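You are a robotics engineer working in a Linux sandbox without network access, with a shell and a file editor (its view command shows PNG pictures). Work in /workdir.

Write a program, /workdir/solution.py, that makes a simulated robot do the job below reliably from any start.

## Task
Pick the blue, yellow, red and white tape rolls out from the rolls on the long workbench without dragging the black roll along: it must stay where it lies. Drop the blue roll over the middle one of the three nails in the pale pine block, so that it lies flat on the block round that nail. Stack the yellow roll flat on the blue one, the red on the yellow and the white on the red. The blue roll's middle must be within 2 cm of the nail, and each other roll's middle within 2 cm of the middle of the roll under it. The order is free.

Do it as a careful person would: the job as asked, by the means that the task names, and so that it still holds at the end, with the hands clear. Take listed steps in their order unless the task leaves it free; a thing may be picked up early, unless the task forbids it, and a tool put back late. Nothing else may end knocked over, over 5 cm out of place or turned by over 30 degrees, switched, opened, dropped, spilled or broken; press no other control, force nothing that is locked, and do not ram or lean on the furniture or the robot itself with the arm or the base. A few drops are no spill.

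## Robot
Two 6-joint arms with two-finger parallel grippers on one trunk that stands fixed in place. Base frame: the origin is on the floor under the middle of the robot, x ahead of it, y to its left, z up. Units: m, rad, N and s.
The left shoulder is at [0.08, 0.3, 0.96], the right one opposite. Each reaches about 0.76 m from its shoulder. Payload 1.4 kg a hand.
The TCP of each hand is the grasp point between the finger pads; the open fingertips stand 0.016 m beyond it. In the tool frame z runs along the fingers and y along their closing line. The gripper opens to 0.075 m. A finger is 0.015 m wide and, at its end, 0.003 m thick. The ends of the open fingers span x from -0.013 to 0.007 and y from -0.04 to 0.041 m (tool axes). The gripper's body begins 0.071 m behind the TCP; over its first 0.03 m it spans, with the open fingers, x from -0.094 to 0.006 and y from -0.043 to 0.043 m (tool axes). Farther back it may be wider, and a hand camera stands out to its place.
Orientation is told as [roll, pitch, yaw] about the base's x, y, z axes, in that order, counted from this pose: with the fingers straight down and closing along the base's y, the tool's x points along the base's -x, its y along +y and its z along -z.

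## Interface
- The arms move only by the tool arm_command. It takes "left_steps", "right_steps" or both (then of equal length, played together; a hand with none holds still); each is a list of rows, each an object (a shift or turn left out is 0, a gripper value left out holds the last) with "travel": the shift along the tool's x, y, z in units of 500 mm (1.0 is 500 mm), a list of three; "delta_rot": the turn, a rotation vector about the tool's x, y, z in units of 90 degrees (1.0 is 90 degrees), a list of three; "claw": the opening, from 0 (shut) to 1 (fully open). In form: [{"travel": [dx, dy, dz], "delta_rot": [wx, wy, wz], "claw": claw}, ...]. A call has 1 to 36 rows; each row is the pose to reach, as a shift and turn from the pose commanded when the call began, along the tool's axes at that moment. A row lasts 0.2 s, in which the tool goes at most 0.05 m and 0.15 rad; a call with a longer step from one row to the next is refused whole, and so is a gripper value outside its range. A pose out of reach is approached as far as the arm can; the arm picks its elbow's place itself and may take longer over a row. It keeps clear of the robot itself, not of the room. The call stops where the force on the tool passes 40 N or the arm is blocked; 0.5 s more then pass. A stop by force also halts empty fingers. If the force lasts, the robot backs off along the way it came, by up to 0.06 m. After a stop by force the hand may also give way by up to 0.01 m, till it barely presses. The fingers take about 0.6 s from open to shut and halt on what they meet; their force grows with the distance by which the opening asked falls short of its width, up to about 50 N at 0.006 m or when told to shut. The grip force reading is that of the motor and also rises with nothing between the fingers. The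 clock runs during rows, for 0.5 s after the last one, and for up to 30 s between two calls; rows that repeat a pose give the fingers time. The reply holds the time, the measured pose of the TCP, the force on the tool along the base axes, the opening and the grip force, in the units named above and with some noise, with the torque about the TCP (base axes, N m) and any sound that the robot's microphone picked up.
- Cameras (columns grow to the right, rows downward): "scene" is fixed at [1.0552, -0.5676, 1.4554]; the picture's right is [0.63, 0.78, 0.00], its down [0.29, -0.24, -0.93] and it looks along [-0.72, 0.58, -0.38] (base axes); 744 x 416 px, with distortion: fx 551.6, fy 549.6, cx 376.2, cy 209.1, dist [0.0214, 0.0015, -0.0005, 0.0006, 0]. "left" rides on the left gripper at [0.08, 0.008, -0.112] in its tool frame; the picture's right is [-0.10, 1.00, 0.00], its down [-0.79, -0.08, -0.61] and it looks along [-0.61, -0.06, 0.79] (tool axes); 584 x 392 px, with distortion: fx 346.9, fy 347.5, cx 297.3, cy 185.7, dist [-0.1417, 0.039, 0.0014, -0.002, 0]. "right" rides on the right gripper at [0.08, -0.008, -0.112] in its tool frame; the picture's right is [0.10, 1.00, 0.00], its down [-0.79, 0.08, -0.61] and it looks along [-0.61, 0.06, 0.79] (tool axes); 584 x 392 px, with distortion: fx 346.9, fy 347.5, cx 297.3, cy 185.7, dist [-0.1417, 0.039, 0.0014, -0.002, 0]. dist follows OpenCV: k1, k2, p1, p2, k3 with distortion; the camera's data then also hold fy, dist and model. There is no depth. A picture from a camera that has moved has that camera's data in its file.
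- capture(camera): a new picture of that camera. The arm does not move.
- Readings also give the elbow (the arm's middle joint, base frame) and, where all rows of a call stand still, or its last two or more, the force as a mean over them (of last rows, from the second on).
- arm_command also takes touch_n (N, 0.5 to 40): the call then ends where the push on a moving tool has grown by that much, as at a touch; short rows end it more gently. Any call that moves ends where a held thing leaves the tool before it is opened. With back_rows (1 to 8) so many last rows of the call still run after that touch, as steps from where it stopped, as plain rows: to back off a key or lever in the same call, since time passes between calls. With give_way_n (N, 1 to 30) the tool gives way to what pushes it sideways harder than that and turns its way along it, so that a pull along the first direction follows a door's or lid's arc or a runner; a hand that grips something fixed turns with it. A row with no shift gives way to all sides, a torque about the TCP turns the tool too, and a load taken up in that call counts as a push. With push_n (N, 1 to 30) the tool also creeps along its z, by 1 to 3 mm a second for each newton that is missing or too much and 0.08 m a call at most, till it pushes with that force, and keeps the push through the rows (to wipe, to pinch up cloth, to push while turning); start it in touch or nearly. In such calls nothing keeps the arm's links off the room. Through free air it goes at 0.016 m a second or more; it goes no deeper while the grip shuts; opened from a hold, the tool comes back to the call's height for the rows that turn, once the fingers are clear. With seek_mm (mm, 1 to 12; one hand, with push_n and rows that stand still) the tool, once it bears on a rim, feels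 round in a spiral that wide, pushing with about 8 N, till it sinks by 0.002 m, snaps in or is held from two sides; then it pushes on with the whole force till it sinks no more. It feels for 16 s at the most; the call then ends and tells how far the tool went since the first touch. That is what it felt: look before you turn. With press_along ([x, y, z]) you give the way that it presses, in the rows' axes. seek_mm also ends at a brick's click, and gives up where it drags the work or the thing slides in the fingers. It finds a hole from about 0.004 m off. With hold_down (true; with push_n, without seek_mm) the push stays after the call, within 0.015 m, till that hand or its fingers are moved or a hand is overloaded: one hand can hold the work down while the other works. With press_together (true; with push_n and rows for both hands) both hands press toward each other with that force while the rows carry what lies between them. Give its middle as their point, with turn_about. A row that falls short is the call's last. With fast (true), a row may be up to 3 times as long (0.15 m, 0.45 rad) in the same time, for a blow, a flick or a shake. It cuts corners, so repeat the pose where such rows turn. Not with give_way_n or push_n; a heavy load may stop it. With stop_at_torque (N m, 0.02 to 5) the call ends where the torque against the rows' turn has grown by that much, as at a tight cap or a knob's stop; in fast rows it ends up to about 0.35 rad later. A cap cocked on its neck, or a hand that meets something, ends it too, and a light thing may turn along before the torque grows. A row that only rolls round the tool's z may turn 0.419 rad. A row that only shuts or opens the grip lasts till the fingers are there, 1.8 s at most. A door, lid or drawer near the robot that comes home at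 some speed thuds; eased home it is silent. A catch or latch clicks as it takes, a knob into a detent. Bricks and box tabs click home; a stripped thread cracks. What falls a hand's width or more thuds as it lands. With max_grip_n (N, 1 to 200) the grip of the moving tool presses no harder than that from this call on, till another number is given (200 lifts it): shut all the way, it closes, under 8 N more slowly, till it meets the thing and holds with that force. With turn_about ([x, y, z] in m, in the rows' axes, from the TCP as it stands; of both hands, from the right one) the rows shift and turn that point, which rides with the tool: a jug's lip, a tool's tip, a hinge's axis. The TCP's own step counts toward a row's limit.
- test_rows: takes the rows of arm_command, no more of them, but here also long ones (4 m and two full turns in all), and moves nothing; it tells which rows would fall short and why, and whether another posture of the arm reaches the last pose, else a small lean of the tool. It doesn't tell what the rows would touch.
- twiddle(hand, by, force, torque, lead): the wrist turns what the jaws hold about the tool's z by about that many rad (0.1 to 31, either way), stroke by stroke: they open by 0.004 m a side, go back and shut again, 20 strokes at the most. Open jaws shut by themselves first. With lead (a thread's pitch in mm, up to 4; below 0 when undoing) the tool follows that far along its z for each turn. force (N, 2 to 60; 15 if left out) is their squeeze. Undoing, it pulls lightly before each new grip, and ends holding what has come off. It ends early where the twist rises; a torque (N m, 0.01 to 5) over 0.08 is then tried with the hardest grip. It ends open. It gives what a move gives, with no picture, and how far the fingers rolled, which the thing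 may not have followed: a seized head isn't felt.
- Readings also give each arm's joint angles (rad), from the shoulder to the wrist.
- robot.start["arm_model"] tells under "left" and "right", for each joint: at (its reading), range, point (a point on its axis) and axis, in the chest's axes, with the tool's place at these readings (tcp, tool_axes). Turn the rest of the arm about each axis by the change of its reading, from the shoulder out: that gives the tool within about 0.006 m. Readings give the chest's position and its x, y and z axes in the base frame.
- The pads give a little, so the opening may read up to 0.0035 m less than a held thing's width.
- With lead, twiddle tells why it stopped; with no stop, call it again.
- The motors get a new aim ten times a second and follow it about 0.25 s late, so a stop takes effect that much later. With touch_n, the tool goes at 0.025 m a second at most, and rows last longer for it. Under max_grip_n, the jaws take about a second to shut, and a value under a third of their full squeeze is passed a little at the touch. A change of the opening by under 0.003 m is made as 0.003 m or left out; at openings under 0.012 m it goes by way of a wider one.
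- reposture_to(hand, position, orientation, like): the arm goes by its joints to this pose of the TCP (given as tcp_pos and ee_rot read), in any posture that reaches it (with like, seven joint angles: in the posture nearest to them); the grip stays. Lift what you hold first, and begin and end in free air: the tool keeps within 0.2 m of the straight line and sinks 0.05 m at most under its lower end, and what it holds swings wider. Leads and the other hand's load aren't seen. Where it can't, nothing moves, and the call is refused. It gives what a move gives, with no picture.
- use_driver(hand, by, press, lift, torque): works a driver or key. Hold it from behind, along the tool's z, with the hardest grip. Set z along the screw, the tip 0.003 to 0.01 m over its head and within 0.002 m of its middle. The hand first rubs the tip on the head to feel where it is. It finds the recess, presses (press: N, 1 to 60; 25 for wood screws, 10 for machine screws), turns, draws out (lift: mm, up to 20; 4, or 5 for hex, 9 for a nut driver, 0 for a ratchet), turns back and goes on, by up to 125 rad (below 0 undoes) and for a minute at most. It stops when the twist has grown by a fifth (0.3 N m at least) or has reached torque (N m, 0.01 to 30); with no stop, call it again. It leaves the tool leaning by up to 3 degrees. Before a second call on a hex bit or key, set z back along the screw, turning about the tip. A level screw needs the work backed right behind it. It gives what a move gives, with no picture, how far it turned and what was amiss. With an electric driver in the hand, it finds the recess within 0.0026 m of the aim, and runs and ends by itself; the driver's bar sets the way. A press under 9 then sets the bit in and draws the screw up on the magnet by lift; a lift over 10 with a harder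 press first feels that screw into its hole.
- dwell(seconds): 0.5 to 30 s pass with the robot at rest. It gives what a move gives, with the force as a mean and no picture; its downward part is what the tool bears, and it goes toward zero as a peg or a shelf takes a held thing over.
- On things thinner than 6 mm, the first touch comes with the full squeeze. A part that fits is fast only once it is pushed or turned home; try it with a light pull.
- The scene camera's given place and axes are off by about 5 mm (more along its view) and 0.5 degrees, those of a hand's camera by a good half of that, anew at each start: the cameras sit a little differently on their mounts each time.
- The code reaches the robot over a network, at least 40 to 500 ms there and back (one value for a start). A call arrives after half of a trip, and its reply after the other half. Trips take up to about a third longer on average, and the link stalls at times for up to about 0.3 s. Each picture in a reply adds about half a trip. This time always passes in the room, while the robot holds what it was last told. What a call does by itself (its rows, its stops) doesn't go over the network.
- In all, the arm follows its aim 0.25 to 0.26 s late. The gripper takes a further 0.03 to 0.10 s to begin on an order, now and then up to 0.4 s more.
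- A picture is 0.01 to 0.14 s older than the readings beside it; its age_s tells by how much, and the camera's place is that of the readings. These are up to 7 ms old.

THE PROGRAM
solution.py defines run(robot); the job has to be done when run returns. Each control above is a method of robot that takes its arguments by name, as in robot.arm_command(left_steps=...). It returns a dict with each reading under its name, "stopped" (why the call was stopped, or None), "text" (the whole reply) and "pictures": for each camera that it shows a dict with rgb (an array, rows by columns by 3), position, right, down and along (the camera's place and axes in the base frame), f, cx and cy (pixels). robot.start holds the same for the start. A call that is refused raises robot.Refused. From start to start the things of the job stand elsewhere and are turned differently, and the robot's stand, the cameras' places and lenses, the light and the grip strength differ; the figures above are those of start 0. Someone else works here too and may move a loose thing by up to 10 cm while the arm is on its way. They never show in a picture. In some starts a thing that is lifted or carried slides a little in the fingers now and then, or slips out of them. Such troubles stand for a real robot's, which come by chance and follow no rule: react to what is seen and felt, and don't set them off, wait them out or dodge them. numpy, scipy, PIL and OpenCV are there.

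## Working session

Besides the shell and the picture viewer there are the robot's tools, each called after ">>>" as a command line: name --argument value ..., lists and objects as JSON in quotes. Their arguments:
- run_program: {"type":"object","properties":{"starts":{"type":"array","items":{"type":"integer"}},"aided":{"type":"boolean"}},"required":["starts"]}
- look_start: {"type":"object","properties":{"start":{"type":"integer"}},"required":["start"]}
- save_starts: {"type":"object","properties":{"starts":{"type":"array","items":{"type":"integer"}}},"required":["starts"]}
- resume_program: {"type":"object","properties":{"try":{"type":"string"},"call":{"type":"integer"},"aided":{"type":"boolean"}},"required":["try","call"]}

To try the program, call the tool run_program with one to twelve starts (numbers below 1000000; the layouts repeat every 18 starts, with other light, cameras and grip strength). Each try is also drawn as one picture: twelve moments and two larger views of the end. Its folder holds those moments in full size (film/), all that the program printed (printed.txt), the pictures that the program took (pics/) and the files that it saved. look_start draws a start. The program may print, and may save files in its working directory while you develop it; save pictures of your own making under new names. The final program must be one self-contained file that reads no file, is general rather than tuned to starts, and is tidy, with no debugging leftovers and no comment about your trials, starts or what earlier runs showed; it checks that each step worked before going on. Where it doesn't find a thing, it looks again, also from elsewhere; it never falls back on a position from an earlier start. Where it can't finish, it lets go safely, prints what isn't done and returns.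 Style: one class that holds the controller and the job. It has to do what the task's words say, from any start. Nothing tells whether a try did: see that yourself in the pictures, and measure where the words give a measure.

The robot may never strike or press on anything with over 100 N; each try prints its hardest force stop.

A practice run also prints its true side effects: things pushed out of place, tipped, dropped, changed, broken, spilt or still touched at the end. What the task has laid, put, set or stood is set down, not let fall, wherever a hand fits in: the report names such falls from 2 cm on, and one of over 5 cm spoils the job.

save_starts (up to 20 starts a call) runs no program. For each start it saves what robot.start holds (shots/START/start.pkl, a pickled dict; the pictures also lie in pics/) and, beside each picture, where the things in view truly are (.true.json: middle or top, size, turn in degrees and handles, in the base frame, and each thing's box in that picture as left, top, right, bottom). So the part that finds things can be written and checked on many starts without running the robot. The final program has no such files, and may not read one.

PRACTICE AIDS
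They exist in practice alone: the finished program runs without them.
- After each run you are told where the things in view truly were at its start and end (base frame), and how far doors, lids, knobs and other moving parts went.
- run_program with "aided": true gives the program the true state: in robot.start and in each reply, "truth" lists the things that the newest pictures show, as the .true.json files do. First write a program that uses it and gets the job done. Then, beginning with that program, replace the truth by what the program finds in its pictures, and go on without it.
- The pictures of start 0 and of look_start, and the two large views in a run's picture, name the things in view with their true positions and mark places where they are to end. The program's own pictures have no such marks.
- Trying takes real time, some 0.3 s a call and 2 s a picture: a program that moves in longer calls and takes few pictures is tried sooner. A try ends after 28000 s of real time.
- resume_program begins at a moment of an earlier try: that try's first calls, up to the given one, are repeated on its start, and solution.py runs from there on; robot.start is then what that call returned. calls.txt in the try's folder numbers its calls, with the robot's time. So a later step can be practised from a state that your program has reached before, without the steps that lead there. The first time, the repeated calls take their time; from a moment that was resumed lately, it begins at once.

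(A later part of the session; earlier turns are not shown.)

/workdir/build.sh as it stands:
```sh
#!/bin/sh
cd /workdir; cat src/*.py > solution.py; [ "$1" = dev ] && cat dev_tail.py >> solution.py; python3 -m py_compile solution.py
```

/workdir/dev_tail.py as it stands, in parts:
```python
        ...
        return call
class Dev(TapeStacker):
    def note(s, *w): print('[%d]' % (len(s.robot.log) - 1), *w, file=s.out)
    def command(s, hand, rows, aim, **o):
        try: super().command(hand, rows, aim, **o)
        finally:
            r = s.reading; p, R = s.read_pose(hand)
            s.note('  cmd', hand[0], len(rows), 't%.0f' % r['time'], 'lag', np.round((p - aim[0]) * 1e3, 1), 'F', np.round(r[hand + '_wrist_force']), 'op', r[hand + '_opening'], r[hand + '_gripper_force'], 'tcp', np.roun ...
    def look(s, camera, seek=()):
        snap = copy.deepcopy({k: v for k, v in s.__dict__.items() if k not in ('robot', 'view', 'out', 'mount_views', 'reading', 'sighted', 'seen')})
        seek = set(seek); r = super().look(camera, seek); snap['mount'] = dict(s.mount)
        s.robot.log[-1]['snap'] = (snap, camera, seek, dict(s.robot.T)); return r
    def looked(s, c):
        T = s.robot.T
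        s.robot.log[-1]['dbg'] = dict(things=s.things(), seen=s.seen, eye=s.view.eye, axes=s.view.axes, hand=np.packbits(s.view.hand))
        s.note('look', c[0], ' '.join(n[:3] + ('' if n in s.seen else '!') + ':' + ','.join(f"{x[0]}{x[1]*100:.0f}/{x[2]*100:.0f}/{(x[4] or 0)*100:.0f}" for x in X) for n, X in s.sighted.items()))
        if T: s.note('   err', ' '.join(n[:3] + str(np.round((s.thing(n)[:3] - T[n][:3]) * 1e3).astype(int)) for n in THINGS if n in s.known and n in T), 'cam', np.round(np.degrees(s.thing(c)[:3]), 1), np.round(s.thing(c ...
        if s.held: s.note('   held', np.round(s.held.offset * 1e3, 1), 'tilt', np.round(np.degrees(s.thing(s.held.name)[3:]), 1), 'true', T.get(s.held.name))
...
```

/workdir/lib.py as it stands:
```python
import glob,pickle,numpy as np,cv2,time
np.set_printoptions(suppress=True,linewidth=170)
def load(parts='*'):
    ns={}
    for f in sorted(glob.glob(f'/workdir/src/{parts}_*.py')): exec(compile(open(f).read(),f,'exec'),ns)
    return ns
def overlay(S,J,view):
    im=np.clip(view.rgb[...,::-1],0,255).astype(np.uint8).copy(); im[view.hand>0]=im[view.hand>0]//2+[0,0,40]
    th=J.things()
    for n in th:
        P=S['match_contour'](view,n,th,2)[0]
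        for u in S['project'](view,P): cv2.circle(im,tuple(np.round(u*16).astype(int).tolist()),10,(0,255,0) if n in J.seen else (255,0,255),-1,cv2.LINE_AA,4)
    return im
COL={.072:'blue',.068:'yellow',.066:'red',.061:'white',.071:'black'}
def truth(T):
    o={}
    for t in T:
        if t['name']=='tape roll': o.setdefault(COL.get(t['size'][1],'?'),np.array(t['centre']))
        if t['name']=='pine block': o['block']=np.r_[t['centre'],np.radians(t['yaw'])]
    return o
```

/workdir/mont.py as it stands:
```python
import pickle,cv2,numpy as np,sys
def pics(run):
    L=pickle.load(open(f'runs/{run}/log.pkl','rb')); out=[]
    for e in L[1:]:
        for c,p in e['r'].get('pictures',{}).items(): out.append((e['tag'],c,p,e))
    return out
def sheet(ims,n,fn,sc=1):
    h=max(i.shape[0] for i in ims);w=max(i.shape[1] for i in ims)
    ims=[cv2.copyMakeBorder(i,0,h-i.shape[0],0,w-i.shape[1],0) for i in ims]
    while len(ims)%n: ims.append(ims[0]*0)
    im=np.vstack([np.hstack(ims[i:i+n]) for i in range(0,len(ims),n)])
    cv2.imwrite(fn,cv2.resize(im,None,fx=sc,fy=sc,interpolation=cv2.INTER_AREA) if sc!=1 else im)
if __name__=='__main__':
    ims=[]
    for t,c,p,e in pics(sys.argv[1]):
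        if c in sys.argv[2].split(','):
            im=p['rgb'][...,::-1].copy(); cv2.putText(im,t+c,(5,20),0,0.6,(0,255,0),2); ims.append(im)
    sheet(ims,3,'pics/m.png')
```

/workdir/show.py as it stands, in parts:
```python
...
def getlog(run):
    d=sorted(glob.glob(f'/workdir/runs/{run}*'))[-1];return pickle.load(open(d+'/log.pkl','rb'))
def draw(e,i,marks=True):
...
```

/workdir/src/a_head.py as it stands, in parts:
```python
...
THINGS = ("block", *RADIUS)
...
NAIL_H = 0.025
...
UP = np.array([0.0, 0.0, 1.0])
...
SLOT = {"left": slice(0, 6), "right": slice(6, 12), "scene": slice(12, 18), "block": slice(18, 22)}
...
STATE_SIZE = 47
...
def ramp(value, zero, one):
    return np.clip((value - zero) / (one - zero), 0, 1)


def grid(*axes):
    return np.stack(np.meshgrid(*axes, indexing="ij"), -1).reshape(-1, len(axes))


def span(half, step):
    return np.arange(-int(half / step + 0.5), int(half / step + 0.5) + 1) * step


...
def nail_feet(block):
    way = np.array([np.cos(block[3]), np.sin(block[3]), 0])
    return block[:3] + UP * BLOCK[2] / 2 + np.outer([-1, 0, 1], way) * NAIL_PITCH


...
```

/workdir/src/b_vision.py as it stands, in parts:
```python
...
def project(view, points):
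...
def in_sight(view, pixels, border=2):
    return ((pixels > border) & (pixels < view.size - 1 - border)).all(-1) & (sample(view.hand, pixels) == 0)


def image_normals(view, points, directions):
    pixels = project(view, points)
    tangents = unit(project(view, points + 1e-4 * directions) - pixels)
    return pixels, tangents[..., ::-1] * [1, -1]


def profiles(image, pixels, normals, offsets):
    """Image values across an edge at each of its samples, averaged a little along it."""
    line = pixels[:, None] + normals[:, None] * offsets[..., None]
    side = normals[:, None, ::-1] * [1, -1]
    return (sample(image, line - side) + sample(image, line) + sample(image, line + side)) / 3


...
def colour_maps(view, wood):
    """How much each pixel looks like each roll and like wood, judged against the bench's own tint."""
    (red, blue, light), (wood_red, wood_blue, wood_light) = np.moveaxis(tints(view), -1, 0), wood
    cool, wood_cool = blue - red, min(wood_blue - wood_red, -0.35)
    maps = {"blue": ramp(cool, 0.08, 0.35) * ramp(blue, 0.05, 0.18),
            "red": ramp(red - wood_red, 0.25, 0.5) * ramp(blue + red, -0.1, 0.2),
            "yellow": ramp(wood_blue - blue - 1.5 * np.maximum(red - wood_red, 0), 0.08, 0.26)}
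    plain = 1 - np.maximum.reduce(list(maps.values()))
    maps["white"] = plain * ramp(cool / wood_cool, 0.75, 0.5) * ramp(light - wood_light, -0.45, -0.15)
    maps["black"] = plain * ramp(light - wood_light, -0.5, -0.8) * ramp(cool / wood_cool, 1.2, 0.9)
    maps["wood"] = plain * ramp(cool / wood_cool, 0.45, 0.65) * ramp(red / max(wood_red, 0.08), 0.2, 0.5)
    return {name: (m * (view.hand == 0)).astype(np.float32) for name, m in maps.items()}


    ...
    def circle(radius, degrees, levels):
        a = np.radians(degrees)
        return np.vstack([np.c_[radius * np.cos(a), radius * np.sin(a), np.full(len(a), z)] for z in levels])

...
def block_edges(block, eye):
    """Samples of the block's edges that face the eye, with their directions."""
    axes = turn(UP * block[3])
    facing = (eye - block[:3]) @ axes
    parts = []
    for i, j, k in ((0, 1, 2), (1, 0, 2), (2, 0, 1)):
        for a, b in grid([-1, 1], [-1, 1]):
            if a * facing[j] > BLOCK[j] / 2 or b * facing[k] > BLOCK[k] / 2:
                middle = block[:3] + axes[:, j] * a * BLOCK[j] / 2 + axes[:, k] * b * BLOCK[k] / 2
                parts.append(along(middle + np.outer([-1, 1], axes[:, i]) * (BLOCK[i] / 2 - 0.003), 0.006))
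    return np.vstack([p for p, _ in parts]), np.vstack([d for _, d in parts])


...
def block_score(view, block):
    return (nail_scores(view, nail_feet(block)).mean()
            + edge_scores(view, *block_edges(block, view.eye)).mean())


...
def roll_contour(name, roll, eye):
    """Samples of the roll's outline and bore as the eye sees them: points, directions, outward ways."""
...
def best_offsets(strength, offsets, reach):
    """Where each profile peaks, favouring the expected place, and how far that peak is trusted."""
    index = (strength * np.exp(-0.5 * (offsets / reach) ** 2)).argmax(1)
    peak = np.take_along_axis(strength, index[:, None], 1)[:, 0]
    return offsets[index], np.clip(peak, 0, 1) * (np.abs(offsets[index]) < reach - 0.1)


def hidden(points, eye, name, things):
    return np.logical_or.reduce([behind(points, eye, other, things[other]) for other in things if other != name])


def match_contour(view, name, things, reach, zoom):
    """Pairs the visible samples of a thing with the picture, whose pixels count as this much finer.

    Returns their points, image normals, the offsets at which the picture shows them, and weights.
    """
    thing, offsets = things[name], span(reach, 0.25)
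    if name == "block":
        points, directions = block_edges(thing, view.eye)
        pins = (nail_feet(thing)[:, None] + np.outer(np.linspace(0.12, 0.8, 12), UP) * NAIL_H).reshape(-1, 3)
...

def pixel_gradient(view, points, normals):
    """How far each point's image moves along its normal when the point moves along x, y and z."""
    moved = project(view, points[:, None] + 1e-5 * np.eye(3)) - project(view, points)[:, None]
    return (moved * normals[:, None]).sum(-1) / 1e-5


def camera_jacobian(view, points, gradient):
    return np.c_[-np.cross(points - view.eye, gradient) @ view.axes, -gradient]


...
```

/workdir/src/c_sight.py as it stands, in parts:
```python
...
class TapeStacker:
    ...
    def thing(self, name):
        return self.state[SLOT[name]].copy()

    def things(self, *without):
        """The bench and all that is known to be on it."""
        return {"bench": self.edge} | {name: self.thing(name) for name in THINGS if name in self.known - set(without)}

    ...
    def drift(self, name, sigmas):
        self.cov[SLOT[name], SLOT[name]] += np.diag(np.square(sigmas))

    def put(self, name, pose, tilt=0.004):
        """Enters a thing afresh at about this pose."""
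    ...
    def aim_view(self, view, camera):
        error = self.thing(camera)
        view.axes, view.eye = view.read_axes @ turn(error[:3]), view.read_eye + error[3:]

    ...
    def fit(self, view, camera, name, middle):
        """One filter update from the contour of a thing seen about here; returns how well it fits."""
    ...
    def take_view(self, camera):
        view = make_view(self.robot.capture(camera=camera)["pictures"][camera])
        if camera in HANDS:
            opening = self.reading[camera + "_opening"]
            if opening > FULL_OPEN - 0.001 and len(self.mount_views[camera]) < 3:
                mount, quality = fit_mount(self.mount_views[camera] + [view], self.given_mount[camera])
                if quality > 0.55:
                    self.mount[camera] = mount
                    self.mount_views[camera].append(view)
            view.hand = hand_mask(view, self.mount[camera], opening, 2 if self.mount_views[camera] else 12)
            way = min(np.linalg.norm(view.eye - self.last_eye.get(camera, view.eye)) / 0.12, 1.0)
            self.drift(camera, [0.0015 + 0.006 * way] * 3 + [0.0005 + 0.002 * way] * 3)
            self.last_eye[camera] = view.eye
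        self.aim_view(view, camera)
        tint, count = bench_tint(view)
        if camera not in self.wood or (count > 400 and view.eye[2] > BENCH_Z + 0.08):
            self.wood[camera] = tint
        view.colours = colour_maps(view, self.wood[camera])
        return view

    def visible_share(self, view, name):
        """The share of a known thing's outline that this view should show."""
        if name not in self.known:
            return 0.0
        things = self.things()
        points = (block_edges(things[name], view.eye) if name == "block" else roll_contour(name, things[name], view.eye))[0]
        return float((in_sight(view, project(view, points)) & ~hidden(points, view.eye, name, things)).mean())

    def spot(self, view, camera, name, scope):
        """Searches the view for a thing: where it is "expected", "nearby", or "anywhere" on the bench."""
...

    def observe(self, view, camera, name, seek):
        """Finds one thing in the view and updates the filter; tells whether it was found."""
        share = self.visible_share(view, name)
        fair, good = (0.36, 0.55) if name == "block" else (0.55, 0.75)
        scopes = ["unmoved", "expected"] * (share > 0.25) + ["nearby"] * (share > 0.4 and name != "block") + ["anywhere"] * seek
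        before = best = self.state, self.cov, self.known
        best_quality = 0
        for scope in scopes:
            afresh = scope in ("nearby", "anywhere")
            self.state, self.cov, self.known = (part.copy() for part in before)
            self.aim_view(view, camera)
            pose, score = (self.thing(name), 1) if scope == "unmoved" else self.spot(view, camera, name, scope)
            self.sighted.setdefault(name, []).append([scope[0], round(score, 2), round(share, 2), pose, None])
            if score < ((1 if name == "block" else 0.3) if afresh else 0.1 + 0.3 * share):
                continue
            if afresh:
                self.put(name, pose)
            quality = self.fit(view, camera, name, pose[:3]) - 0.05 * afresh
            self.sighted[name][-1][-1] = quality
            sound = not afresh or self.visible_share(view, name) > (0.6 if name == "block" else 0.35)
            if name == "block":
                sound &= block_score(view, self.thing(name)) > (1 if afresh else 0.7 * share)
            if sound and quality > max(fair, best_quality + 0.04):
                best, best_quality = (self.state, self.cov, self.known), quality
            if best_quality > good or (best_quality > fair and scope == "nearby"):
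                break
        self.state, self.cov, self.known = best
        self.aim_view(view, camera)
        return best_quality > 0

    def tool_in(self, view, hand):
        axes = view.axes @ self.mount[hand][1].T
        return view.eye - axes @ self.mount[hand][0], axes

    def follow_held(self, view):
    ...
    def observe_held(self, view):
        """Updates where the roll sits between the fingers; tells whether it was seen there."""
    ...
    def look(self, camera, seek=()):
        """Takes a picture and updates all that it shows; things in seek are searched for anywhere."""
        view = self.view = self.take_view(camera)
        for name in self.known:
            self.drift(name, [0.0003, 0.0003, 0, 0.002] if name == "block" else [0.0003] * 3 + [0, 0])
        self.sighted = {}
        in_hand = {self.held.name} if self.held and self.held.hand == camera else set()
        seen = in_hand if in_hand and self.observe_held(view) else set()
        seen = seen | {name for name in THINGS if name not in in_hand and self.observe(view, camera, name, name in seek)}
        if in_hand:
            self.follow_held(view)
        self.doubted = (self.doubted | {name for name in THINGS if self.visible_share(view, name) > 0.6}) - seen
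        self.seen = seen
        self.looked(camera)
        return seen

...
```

```bash
cd /workdir; cat > rig.py <<'E'
from lib import *
from mont import sheet
import copy,sys,os
S=load()
def getlog(run):
    d=sorted(glob.glob(f'/workdir/runs/{run}*'))[-1];return pickle.load(open(d+'/log.pkl','rb'))
class Fake:
    def __init__(s,r): s.r=r
    def capture(s,camera): return s.r
def restore(L,i):
    snap,cam,seek,T=L[i]['snap'];J=S['TapeStacker'](type('R',(),dict(start=L[0]['r']))());J.__dict__.update(copy.deepcopy(snap))
    J.mount_views={h:[0,0,0] for h in S['HANDS']};J.robot=Fake(L[i]['r'])
    J.reading=next(L[k]['r'] for k in range(i,-1,-1) if L[k]['f']!='capture')
    return J,cam,seek,T
def detail(J,cam,name,z=2.5):
    v=J.view;im=np.ascontiguousarray(J.robot.r['pictures'][cam]['rgb'][...,::-1]);th=J.things()
    zoom=np.clip(0.15/np.linalg.norm(th[name][:3]-v.eye),1,2.5)
    P,N,f,w=S['match_contour'](v,name,th,2,zoom);w=w/(1+(f/.8)**2);U=S['project'](v,P)
    u=S['project'](v,th[name][:3]);h=np.array([120,80]) if z==2.5 else (np.array([300,200])/z).astype(int);o=np.clip(u,h,v.size-h).astype(int)-h
    im=cv2.resize(im[o[1]:o[1]+2*h[1],o[0]:o[0]+2*h[0]],(600,400),interpolation=cv2.INTER_CUBIC)
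    for a,ww in zip(U,w): cv2.circle(im,tuple(np.round(((a-o+.5)*z-.5)*16).astype(int).tolist()),28,(0,int(255*min(1,2*ww)),int(255*min(1,2-2*ww))),-1,cv2.LINE_AA,4)
    cv2.putText(im,'%s %.2f n%d'%(name,w.mean() if len(w) else 0,len(w)),(5,392),0,.7,(255,255,0),2);return im
E
cat > t_one.py <<'E'
from rig import *
ims=[]
for a in sys.argv[1:]:
    r,i,n,*z=a.split(':');L=getlog(r);J,cam,seek,T=restore(L,int(i))
    J.view=v=J.take_view(cam)
    if J.held: J.sighted={};J.observe_held(v)
    for m in S['THINGS']:
        if J.visible_share(v,m)>.25 and not(J.held and m==J.held.name):
            c0=J.thing(cam);q=J.fit(v,cam,m,J.thing(m)[:3]);print(a,m,round(q,2),np.round((J.thing(cam)-c0)*1e3,1))
        if m==n: break
    ims.append(detail(J,cam,n,*map(float,z)))
sheet(ims,2,'pics/m.png',1)
E
python3 t_one.py 011_start2:93:blue 011_start5:67:blue 011_start5:132:red 011_start5:232:white
```

```text
Traceback (most recent call last):
  File "/workdir/t_one.py", line 1, in <module>
    from rig import *
  File "/workdir/rig.py", line 4, in <module>
    S=load()
  File "/workdir/lib.py", line 5, in load
    for f in sorted(glob.glob(f'/workdir/src/{parts}_*.py')): exec(compile(open(f).read(),f,'exec'),ns)
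                                                                   ~~~~~~~^^^^^^^^^^^^^^^^^^^^^^^^^
  File "/workdir/src/d_motion.py", line 4
    def true_pose(self, hand):
IndentationError: unexpected indent
```

View /workdir/pics/m.png

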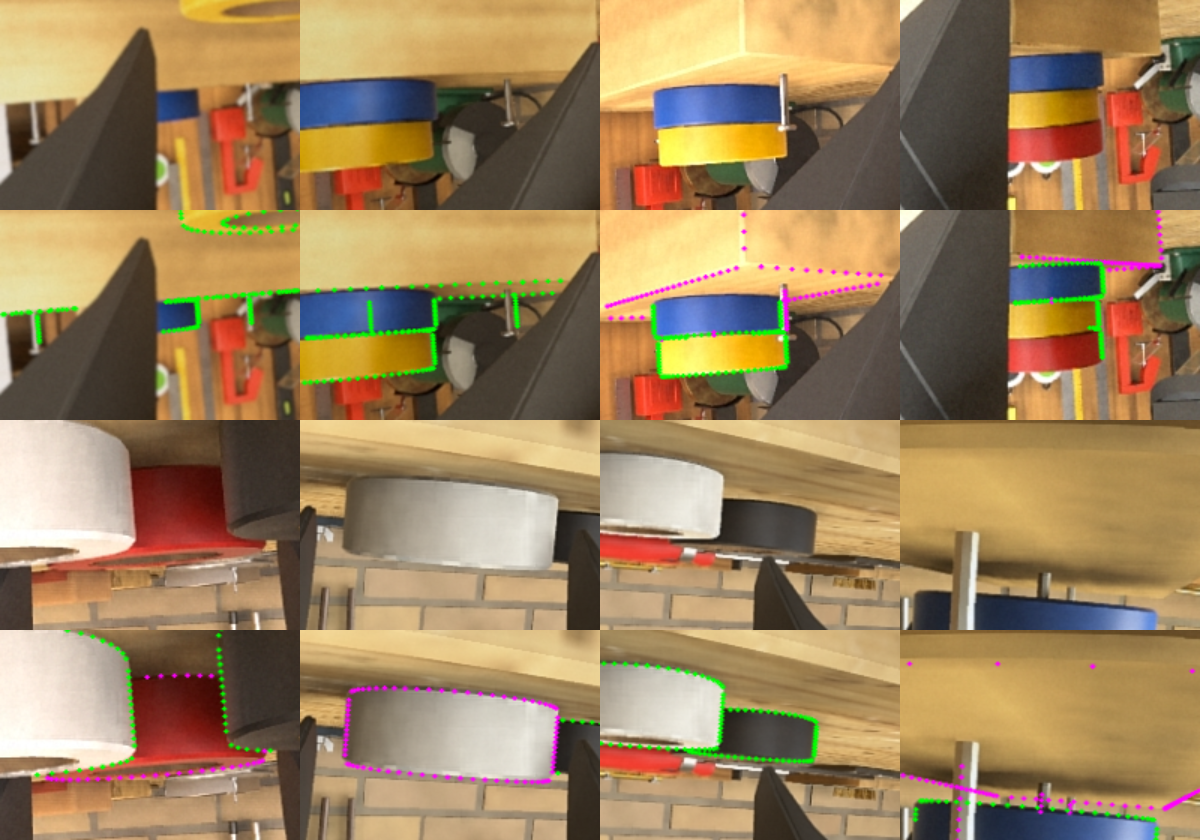

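```bash
cd /workdir; python3 - <<'E'
s=open('lib.py').read()
s=s.replace("""    for f in sorted(glob.glob(f'/workdir/src/{parts}_*.py')): exec(compile(open(f).read(),f,'exec'),ns)""","""    exec(compile(''.join(open(f).read() for f in sorted(glob.glob(f'/workdir/src/{parts}_*.py'))),'/workdir/solution.py','exec'),ns)""")
open('lib.py','w').write(s)
E
rm pics/m.png; python3 t_one.py 011_start2:93:blue 011_start5:67:blue 011_start5:132:red 011_start5:232:white
```

```text
011_start2:93:blue block 0.49 [ 0.9 -3.2 -0.9 -1.8 -0.6  0.4]
011_start2:93:blue blue 0.59 [ 0.8 -0.2 -3.9 -0.   0.8 -0.1]
011_start5:67:blue block 0.33 [ 7.1 -1.1  1.4  1.4  1.6 -0.6]
011_start5:67:blue blue 0.62 [ 0.1  1.7 -0.9 -0.3  0.3  0. ]
011_start5:132:red red 0.27 [-0.4  0.1  0.4  0.   0.5  0.2]
011_start5:232:white block 0.25 [0.4 0.6 0.2 0.3 0.  0. ]
011_start5:232:white white 0.44 [-0.6 -0.1 -0.3  0.2  0.  -0.1]
```

View /workdir/pics/m.png

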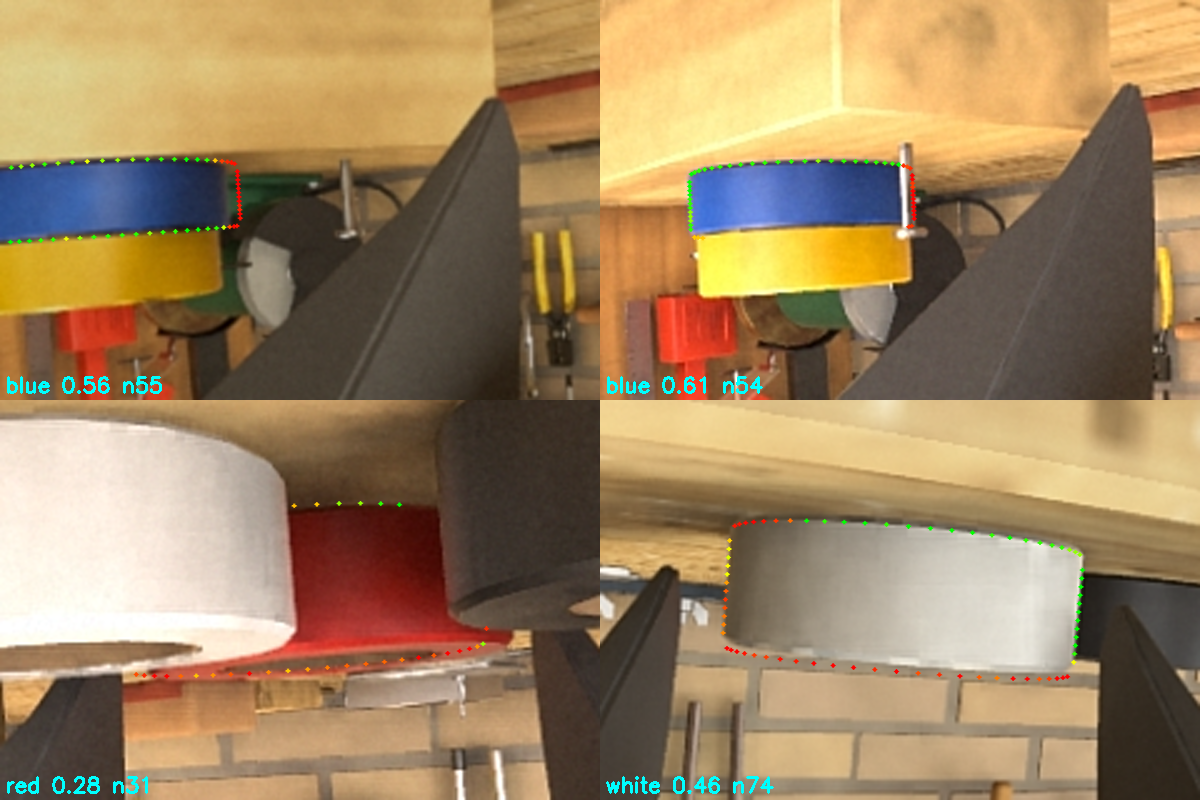

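```bash
cd /workdir; cat > t_drift.py <<'E'
from rig import *
X=[]
for d in sorted(glob.glob('runs/01[01]_start*')):
    L=pickle.load(open(d+'/log.pkl','rb'));last={}
    for i,e in enumerate(L[:260]):
        if 'snap' not in e or len(e['dbg']['seen'])<2: continue
        c=e['snap'][1];v=S['make_view'](e['r']['pictures'][c]);g=e['dbg']
        # image shift of a point 0.22 m ahead, and roll
        err=np.r_[S['turn_vector'](v.read_axes.T@g['axes']),g['eye']-v.read_eye]
        if c in last:
            dd=err-last[c][0];sh=dd[3:]@g['axes']
            X.append([np.linalg.norm(v.read_eye-last[c][1]),np.linalg.norm(S['turn_vector'](last[c][2].T@v.read_axes)),dd[1]+sh[0]/.22,-dd[0]+sh[1]/.22,dd[2],*dd[3:]])
        last[c]=(err,v.read_eye,v.read_axes)
X=np.array(X)
for a,b in((0,.005),(.005,.02),(.02,.05),(.05,.1),(.1,.2),(.2,1)):
    x=X[(X[:,0]>=a)&(X[:,0]<b)];print(a,b,len(x),'rot %.2f'%x[:,1].mean(),'rms',np.round(np.sqrt((x[:,2:]**2).mean(0))*1e3,1),'max',np.round(np.abs(x[:,2:]).max(0)*1e3))
E
python3 t_drift.py
```

```text
0 0.005 24 rot 0.01 rms [1.7 1.  0.8 0.2 0.3 0.2] max [5. 2. 2. 1. 1. 0.]
0.005 0.02 86 rot 0.02 rms [3.9 2.5 2.5 0.6 0.6 0.4] max [17. 15. 21.  4.  2.  1.]
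0.02 0.05 262 rot 0.02 rms [4.2 2.1 1.2 0.6 0.8 0.4] max [21. 12.  8.  2.  5.  2.]
0.05 0.1 103 rot 0.13 rms [7.5 6.  2.7 1.  1.4 1.1] max [30. 29. 12.  5.  4.  5.]
0.1 0.2 82 rot 0.29 rms [11.4 10.7  4.7  1.5  2.   1.9] max [28. 25. 17.  4.  7.  5.]
0.2 1 27 rot 0.44 rms [ 8.  18.5  6.8  1.7  1.8  2.6] max [19. 34. 16.  4.  4.  6.]
```

```bash
cd /workdir; python3 - <<'E'
s=open('src/b_vision.py').read()
s=s.replace("""    parts = []
    for i, j, k in ((0, 1, 2), (1, 0, 2), (2, 0, 1)):""","""    parts = [np.zeros((2, 0, 3))]
    for i, j, k in ((0, 1, 2), (1, 0, 2), (2, 0, 1)):""")
a=s.index("def match_contour(");b=s.index("def pixel_gradient(")
s=s[:a]+'''def contour_profiles(view, name, things, offsets, zoom):
    """The visible samples of a thing: points, image normals, weights, and their edge strength at each offset.

    The offsets count in pixels that are zoom times as large as the picture's.
    """
    thing = things[name]
    if name == "block":
        points, directions = block_edges(thing, view.eye)
        pins = (nail_feet(thing)[:, None] + np.outer(np.linspace(0.12, 0.8, 12), UP) * NAIL_H).reshape(-1, 3)
        is_pin = np.arange(len(points) + len(pins)) >= len(points)
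        points, directions = np.r_[points, pins], np.r_[directions, np.tile(UP, (len(pins), 1))]
        pixels, normals = image_normals(view, points, directions)
    else:
        points, directions, outward = roll_contour(name, thing, view.eye)
        pixels, normals = image_normals(view, points, directions)
        normals *= np.sign(((project(view, points + 1e-4 * outward) - pixels) * normals).sum(1))[:, None]
    margin = normals * (min(offsets[-1], 9) * zoom + 1)
    seen = in_sight(view, pixels + margin) & in_sight(view, pixels - margin) & ~hidden(points, view.eye, name, things)
    points, pixels, normals = points[seen], pixels[seen], normals[seen]

    def across(image, shift):
        return profiles(image, pixels, normals, offsets * zoom + shift)

    step = np.linalg.norm(across(view.lab, 0.75 * zoom) - across(view.lab, -0.75 * zoom), axis=-1) / 8
    if name == "block":
        is_pin = is_pin[seen]
        width = 1.2 + view.f[0] * 0.0015 / np.linalg.norm(points - view.eye, axis=1, keepdims=True)
        core = sum(across(view.pale, s * width) for s in (-0.3, 0, 0.3)) / 3
        a, b = (across(view.pale, s * (width + 0.5)) for s in (-1, 1))
        step[is_pin] = np.maximum((a + b) / 2 - core - 0.3 * np.abs(a - b), 0)[is_pin] / 6
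        return points, normals, np.where(is_pin, 1.5, 0.6), step
    contrast = across(view.colours[name], -2.5 * zoom) - across(view.colours[name], 2.5 * zoom)
    trust = 0.35 if name in ("white", "black") else 0.15
    return points, normals, np.ones(len(points)), step * np.clip(contrast + trust, 0.7 * trust, 0.8) / 0.8


def match_contour(view, name, things, reach, zoom):
    """The visible samples of a thing: points, image normals, the offsets at which the picture shows them, weights."""
    offsets = span(reach, 0.25)
    points, normals, weights, strength = contour_profiles(view, name, things, offsets, zoom)
    found, trust = best_offsets(strength, offsets, reach)
    return points, normals, found, weights * trust


'''+s[b:]
s=s.replace("""maps["white"] = plain * ramp(cool / wood_cool, 0.75, 0.5) * ramp(light - wood_light, -0.45, -0.15)""","""maps["white"] = plain * ramp(cool / wood_cool, 0.78, 0.5) * ramp(light - wood_light, -0.6, -0.3)""")
open('src/b_vision.py','w').write(s)

s=open('src/c_sight.py').read()
s=s.replace("self.drift(camera, [0.0015 + 0.006 * way] * 3 + [0.0005 + 0.002 * way] * 3)","self.drift(camera, [0.004 + 0.009 * way] * 2 + [0.002 + 0.004 * way] + [0.0006 + 0.002 * way] * 3)")
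s=s.replace("""        return float((in_sight(view, project(view, points)) & ~hidden(points, view.eye, name, things)).mean())
""","""        return (in_sight(view, project(view, points)) & ~hidden(points, view.eye, name, things)).sum() / max(len(points), 1)

    def align(self, view, camera, names):
        \"\"\"Corrects the camera by the one image shift that suits the outlines of all these things best.\"\"\"
        offsets, shifts = span(24, 0.5), grid(span(16, 1), span(16, 1))
        points, normals, weights, strength = (np.concatenate(column) for column in zip(
            *[contour_profiles(view, name, self.things(), offsets, 1) for name in names]))
        if len(points) < 20:
            return
        middle = np.tile(points.mean(0), (2, 1))
        jacobian = np.zeros((2, STATE_SIZE))
        jacobian[:, SLOT[camera]] = camera_jacobian(view, middle, pixel_gradient(view, middle, np.eye(2)))
        spread = jacobian @ self.cov @ jacobian.T + 4 * np.eye(2)
        strength = cv2.blur(cv2.dilate(np.minimum(strength, 1).astype(np.float32), np.ones((1, 3), np.uint8)), (5, 1))
        index = np.round(2 * normals @ shifts.T).astype(int) + len(offsets) // 2
        scores = weights @ np.take_along_axis(strength, index, 1) - 1.5 * (shifts @ np.linalg.inv(spread) * shifts).sum(1)
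        self.state += self.cov @ jacobian.T @ np.linalg.solve(spread, shifts[scores.argmax()])
        self.aim_view(view, camera)
""")
a=s.index("    def observe(self");b=s.index("    def tool_in(")
s=s[:a]+'''    def observe(self, view, camera, name, seek):
        """Finds one thing in the view and updates the filter; tells whether it was found."""
        share = self.visible_share(view, name)
        faint, fair, good = (0.25, 0.4, 0.55) if name == "block" else (0.4, 0.62, 0.7)
        scopes = ["unmoved", "expected"] * int(share > 0.25) + ["nearby"] * int(share > 0.4 and name != "block")
        before = best = self.state, self.cov, self.known
        best_quality = 0
        for scope in scopes + ["anywhere"] * seek:
            afresh = scope in ("nearby", "anywhere")
            self.state, self.cov, self.known = (part.copy() for part in before)
            self.aim_view(view, camera)
            pose, score = (self.thing(name), 1) if scope == "unmoved" else self.spot(view, camera, name, scope)
            self.sighted.setdefault(name, []).append([scope[0], round(score, 2), round(share, 2), pose, None])
            if score < ((1 if name == "block" else 0.3) if afresh else 0.1 + 0.3 * share):
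                continue
            if afresh:
                self.put(name, pose)
            quality = self.fit(view, camera, name, pose[:3])
            self.sighted[name][-1][-1] = quality
            if afresh:
                sound = quality > max(fair, best_quality + 0.2) and self.visible_share(view, name) > (0.6 if name == "block" else 0.35)
            else:
                sound = quality > max(faint, best_quality + 0.04)
            if name == "block":
                sound &= block_score(view, self.thing(name)) > (1 if afresh else 0.5 * share)
            if sound:
                best, best_quality = (self.state, self.cov, self.known), quality
            if best_quality > (good if scope == "unmoved" else fair - 0.04):
                break
        self.state, self.cov, self.known = best
        self.aim_view(view, camera)
        return best_quality > 0

'''+s[b:]
s=s.replace("""        seen = seen | {name for name in THINGS if name not in in_hand and self.observe(view, camera, name, name in seek)}
""","""        shares = {name: self.visible_share(view, name) for name in THINGS if name not in in_hand}
        if max(shares.values()) > 0.25:
            self.align(view, camera, [name for name in shares if shares[name] > 0.25])
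        order = sorted(shares, key=lambda name: -shares[name] * (0.5 if name == "block" else 1))
        seen = seen | {name for name in order if self.observe(view, camera, name, name in seek)}
""")
open('src/c_sight.py','w').write(s)
E
./build.sh dev; python3 t_look.py true;  python3 t_look.py moved
```

```text
dt 0.25
block 283 unseen 19 unseen60 3 gross 1 err [1.5 2.6] q [0.27 0.32 0.4  0.49]
blue 299 unseen 0 unseen60 0 gross 1 err [0.7 2.3] q [0.56 0.67 0.81 0.89]
yellow 330 unseen 0 unseen60 0 gross 0 err [0.8 1.9] q [0.6  0.71 0.83 0.88]
red 314 unseen 1 unseen60 0 gross 10 err [0.8 2.9] q [0.58 0.68 0.83 0.91]
white 420 unseen 0 unseen60 0 gross 0 err [0.7 2.2] q [0.62 0.67 0.75 0.82]
black 414 unseen 2 unseen60 1 gross 5 err [1.3 3.1] q [0.59 0.65 0.75 0.81]
dt 0.27
block 15: n27 wrong 17 found 0 q90 0.33 | 30: n29 wrong 5 found 1 q90 0.31 | 60: n22 wrong 2 found 0 q90 0.25 | 100: n11 wrong 2 found 0 q90 0.28
blue 15: n20 wrong 8 found 10 q90 0.67 | 30: n23 wrong 4 found 15 q90 0.34 | 60: n16 wrong 2 found 10 q90 0.29 | 100: n17 wrong 0 found 1 q90 0.17
yellow 15: n17 wrong 4 found 12 q90 0.80 | 30: n29 wrong 1 found 21 q90 0.40 | 60: n17 wrong 1 found 9 q90 0.22 | 100: n20 wrong 0 found 1 q90 0.20
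red 15: n21 wrong 6 found 12 q90 0.65 | 30: n15 wrong 2 found 10 q90 0.30 | 60: n17 wrong 3 found 12 q90 0.24 | 100: n18 wrong 1 found 0 q90 0.15
white 15: n30 wrong 2 found 24 q90 0.61 | 30: n37 wrong 0 found 35 q90 0.21 | 60: n15 wrong 0 found 12 q90 0.29 | 100: n19 wrong 0 found 4 q90 0.24
black 15: n41 wrong 7 found 24 q90 0.41 | 30: n37 wrong 1 found 23 q90 0.32 | 60: n28 wrong 0 found 12 q90 0.26 | 100: n30 wrong 3 found 3 q90 0.34
```

```bash
cd /workdir; python3 - <<'E'
import pickle
R=pickle.load(open('look_true.pkl','rb'))
f=lambda r:print(r['run'],r['i'],r['n'],'sh %.2f err %.0f'%(r['share'],r['err']*1e3),r['moved'] or '',r['seen'],r['log'])
for r in R:
    if r['err']>.008 and not r['held']: f(r)
print()
R=pickle.load(open('look_moved.pkl','rb'))
for r in R:
    if r['err']>.008 and r['seen'] and r['n']!='block' and (r['moved']>.02 or r['share']>.8): f(r)
E
```

```text
010_start0 10 red sh 0.51 err 17  True a42/95
010_start3 10 red sh 0.62 err 10  True a49/96
011_start2 10 red sh 0.53 err 8  True a43/99
011_start2 78 black sh 0.74 err 9  False u100/27 e20/0 n33/34
011_start2 80 black sh 0.30 err 9  False u100/38 e-9/0
011_start2 82 black sh 0.29 err 9  False u100/35 e-13/0
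011_start2 84 black sh 0.26 err 9  False 
011_start2 88 black sh 0.47 err 9  False u100/35 e12/0 n14/0
011_start4 10 red sh 0.53 err 19  True a35/93
011_start5 5 block sh 0.90 err 10  True u100/47 e154/47
011_start5 208 red sh 0.00 err 9  False 
011_start5 212 red sh 0.24 err 8  False 
011_start5 214 red sh 0.00 err 8  False 
011_start5 216 red sh 0.00 err 8  False 
011_start5 221 red sh 0.00 err 9  False 
011_start6 90 blue sh 0.66 err 9  True u100/48 e40/51 n41/82
011_start7 10 red sh 0.50 err 11  True a41/95

010_start16 16 red sh 0.70 err 12 0.06 True u100/23 e40/23 n39/95
010_start16 85 white sh 1.00 err 12 0.015 True u100/46 e80/63
010_start3 10 blue sh 1.00 err 56 0.06 True u100/10 e97/73
011_start1 10 blue sh 1.00 err 19 0.06 True u100/13 e99/73
011_start1 12 blue sh 1.00 err 15 0.015 True u100/71
011_start1 51 blue sh 0.69 err 41 0.03 True u100/33 e23/0 n51/95
011_start1 139 red sh 0.74 err 28 0.03 True u100/8 e17/0 n32/63
011_start2 12 red sh 0.69 err 8 0.06 True u100/7 e43/10 n43/96
011_start2 80 blue sh 0.91 err 12 0.015 True u100/27 e71/65
011_start2 114 red sh 0.72 err 60 0.06 True u100/45 e36/40 n46/27
011_start2 150 black sh 1.00 err 29 0.03 True u100/21 e69/63
011_start2 243 black sh 0.45 err 97 0.1 True u100/65 e0/0 n6/0
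011_start5 12 blue sh 1.00 err 8 0.03 True u100/12 e79/71
011_start5 79 yellow sh 0.96 err 8 0.015 True u100/46 e84/88
011_start5 126 blue sh 1.00 err 12 0.03 True u100/34 e100/53 n100/84
011_start5 146 blue sh 1.00 err 14 0.015 True u100/66 e80/66
011_start5 148 blue sh 1.00 err 29 0.03 True u100/34 e61/44 n89/59
011_start5 163 black sh 1.00 err 12 0.1 True u100/10 e34/0 n74/68
011_start5 177 red sh 0.41 err 29 0.03 True u100/64 e26/73
011_start5 192 yellow sh 1.00 err 8 0.06 True u100/23 e2/0 n86/66
011_start6 183 red sh 0.84 err 8 0.015 True u100/21 e99/78
011_start6 188 black sh 0.86 err 101 0.1 True u100/43 e-1/0 n25/0
011_start7 107 red sh 1.00 err 18 0.1 True u100/25 e25/0 n49/80
011_start7 123 yellow sh 0.49 err 11 0.03 True u100/55 e39/55 n100/93
011_start7 152 black sh 0.89 err 12 0.015 True u100/23 e81/78
011_start7 164 red sh 0.81 err 13 0.015 True u100/26 e86/69
011_start7 170 black sh 1.00 err 14 0.015 True u100/63 e73/62
```

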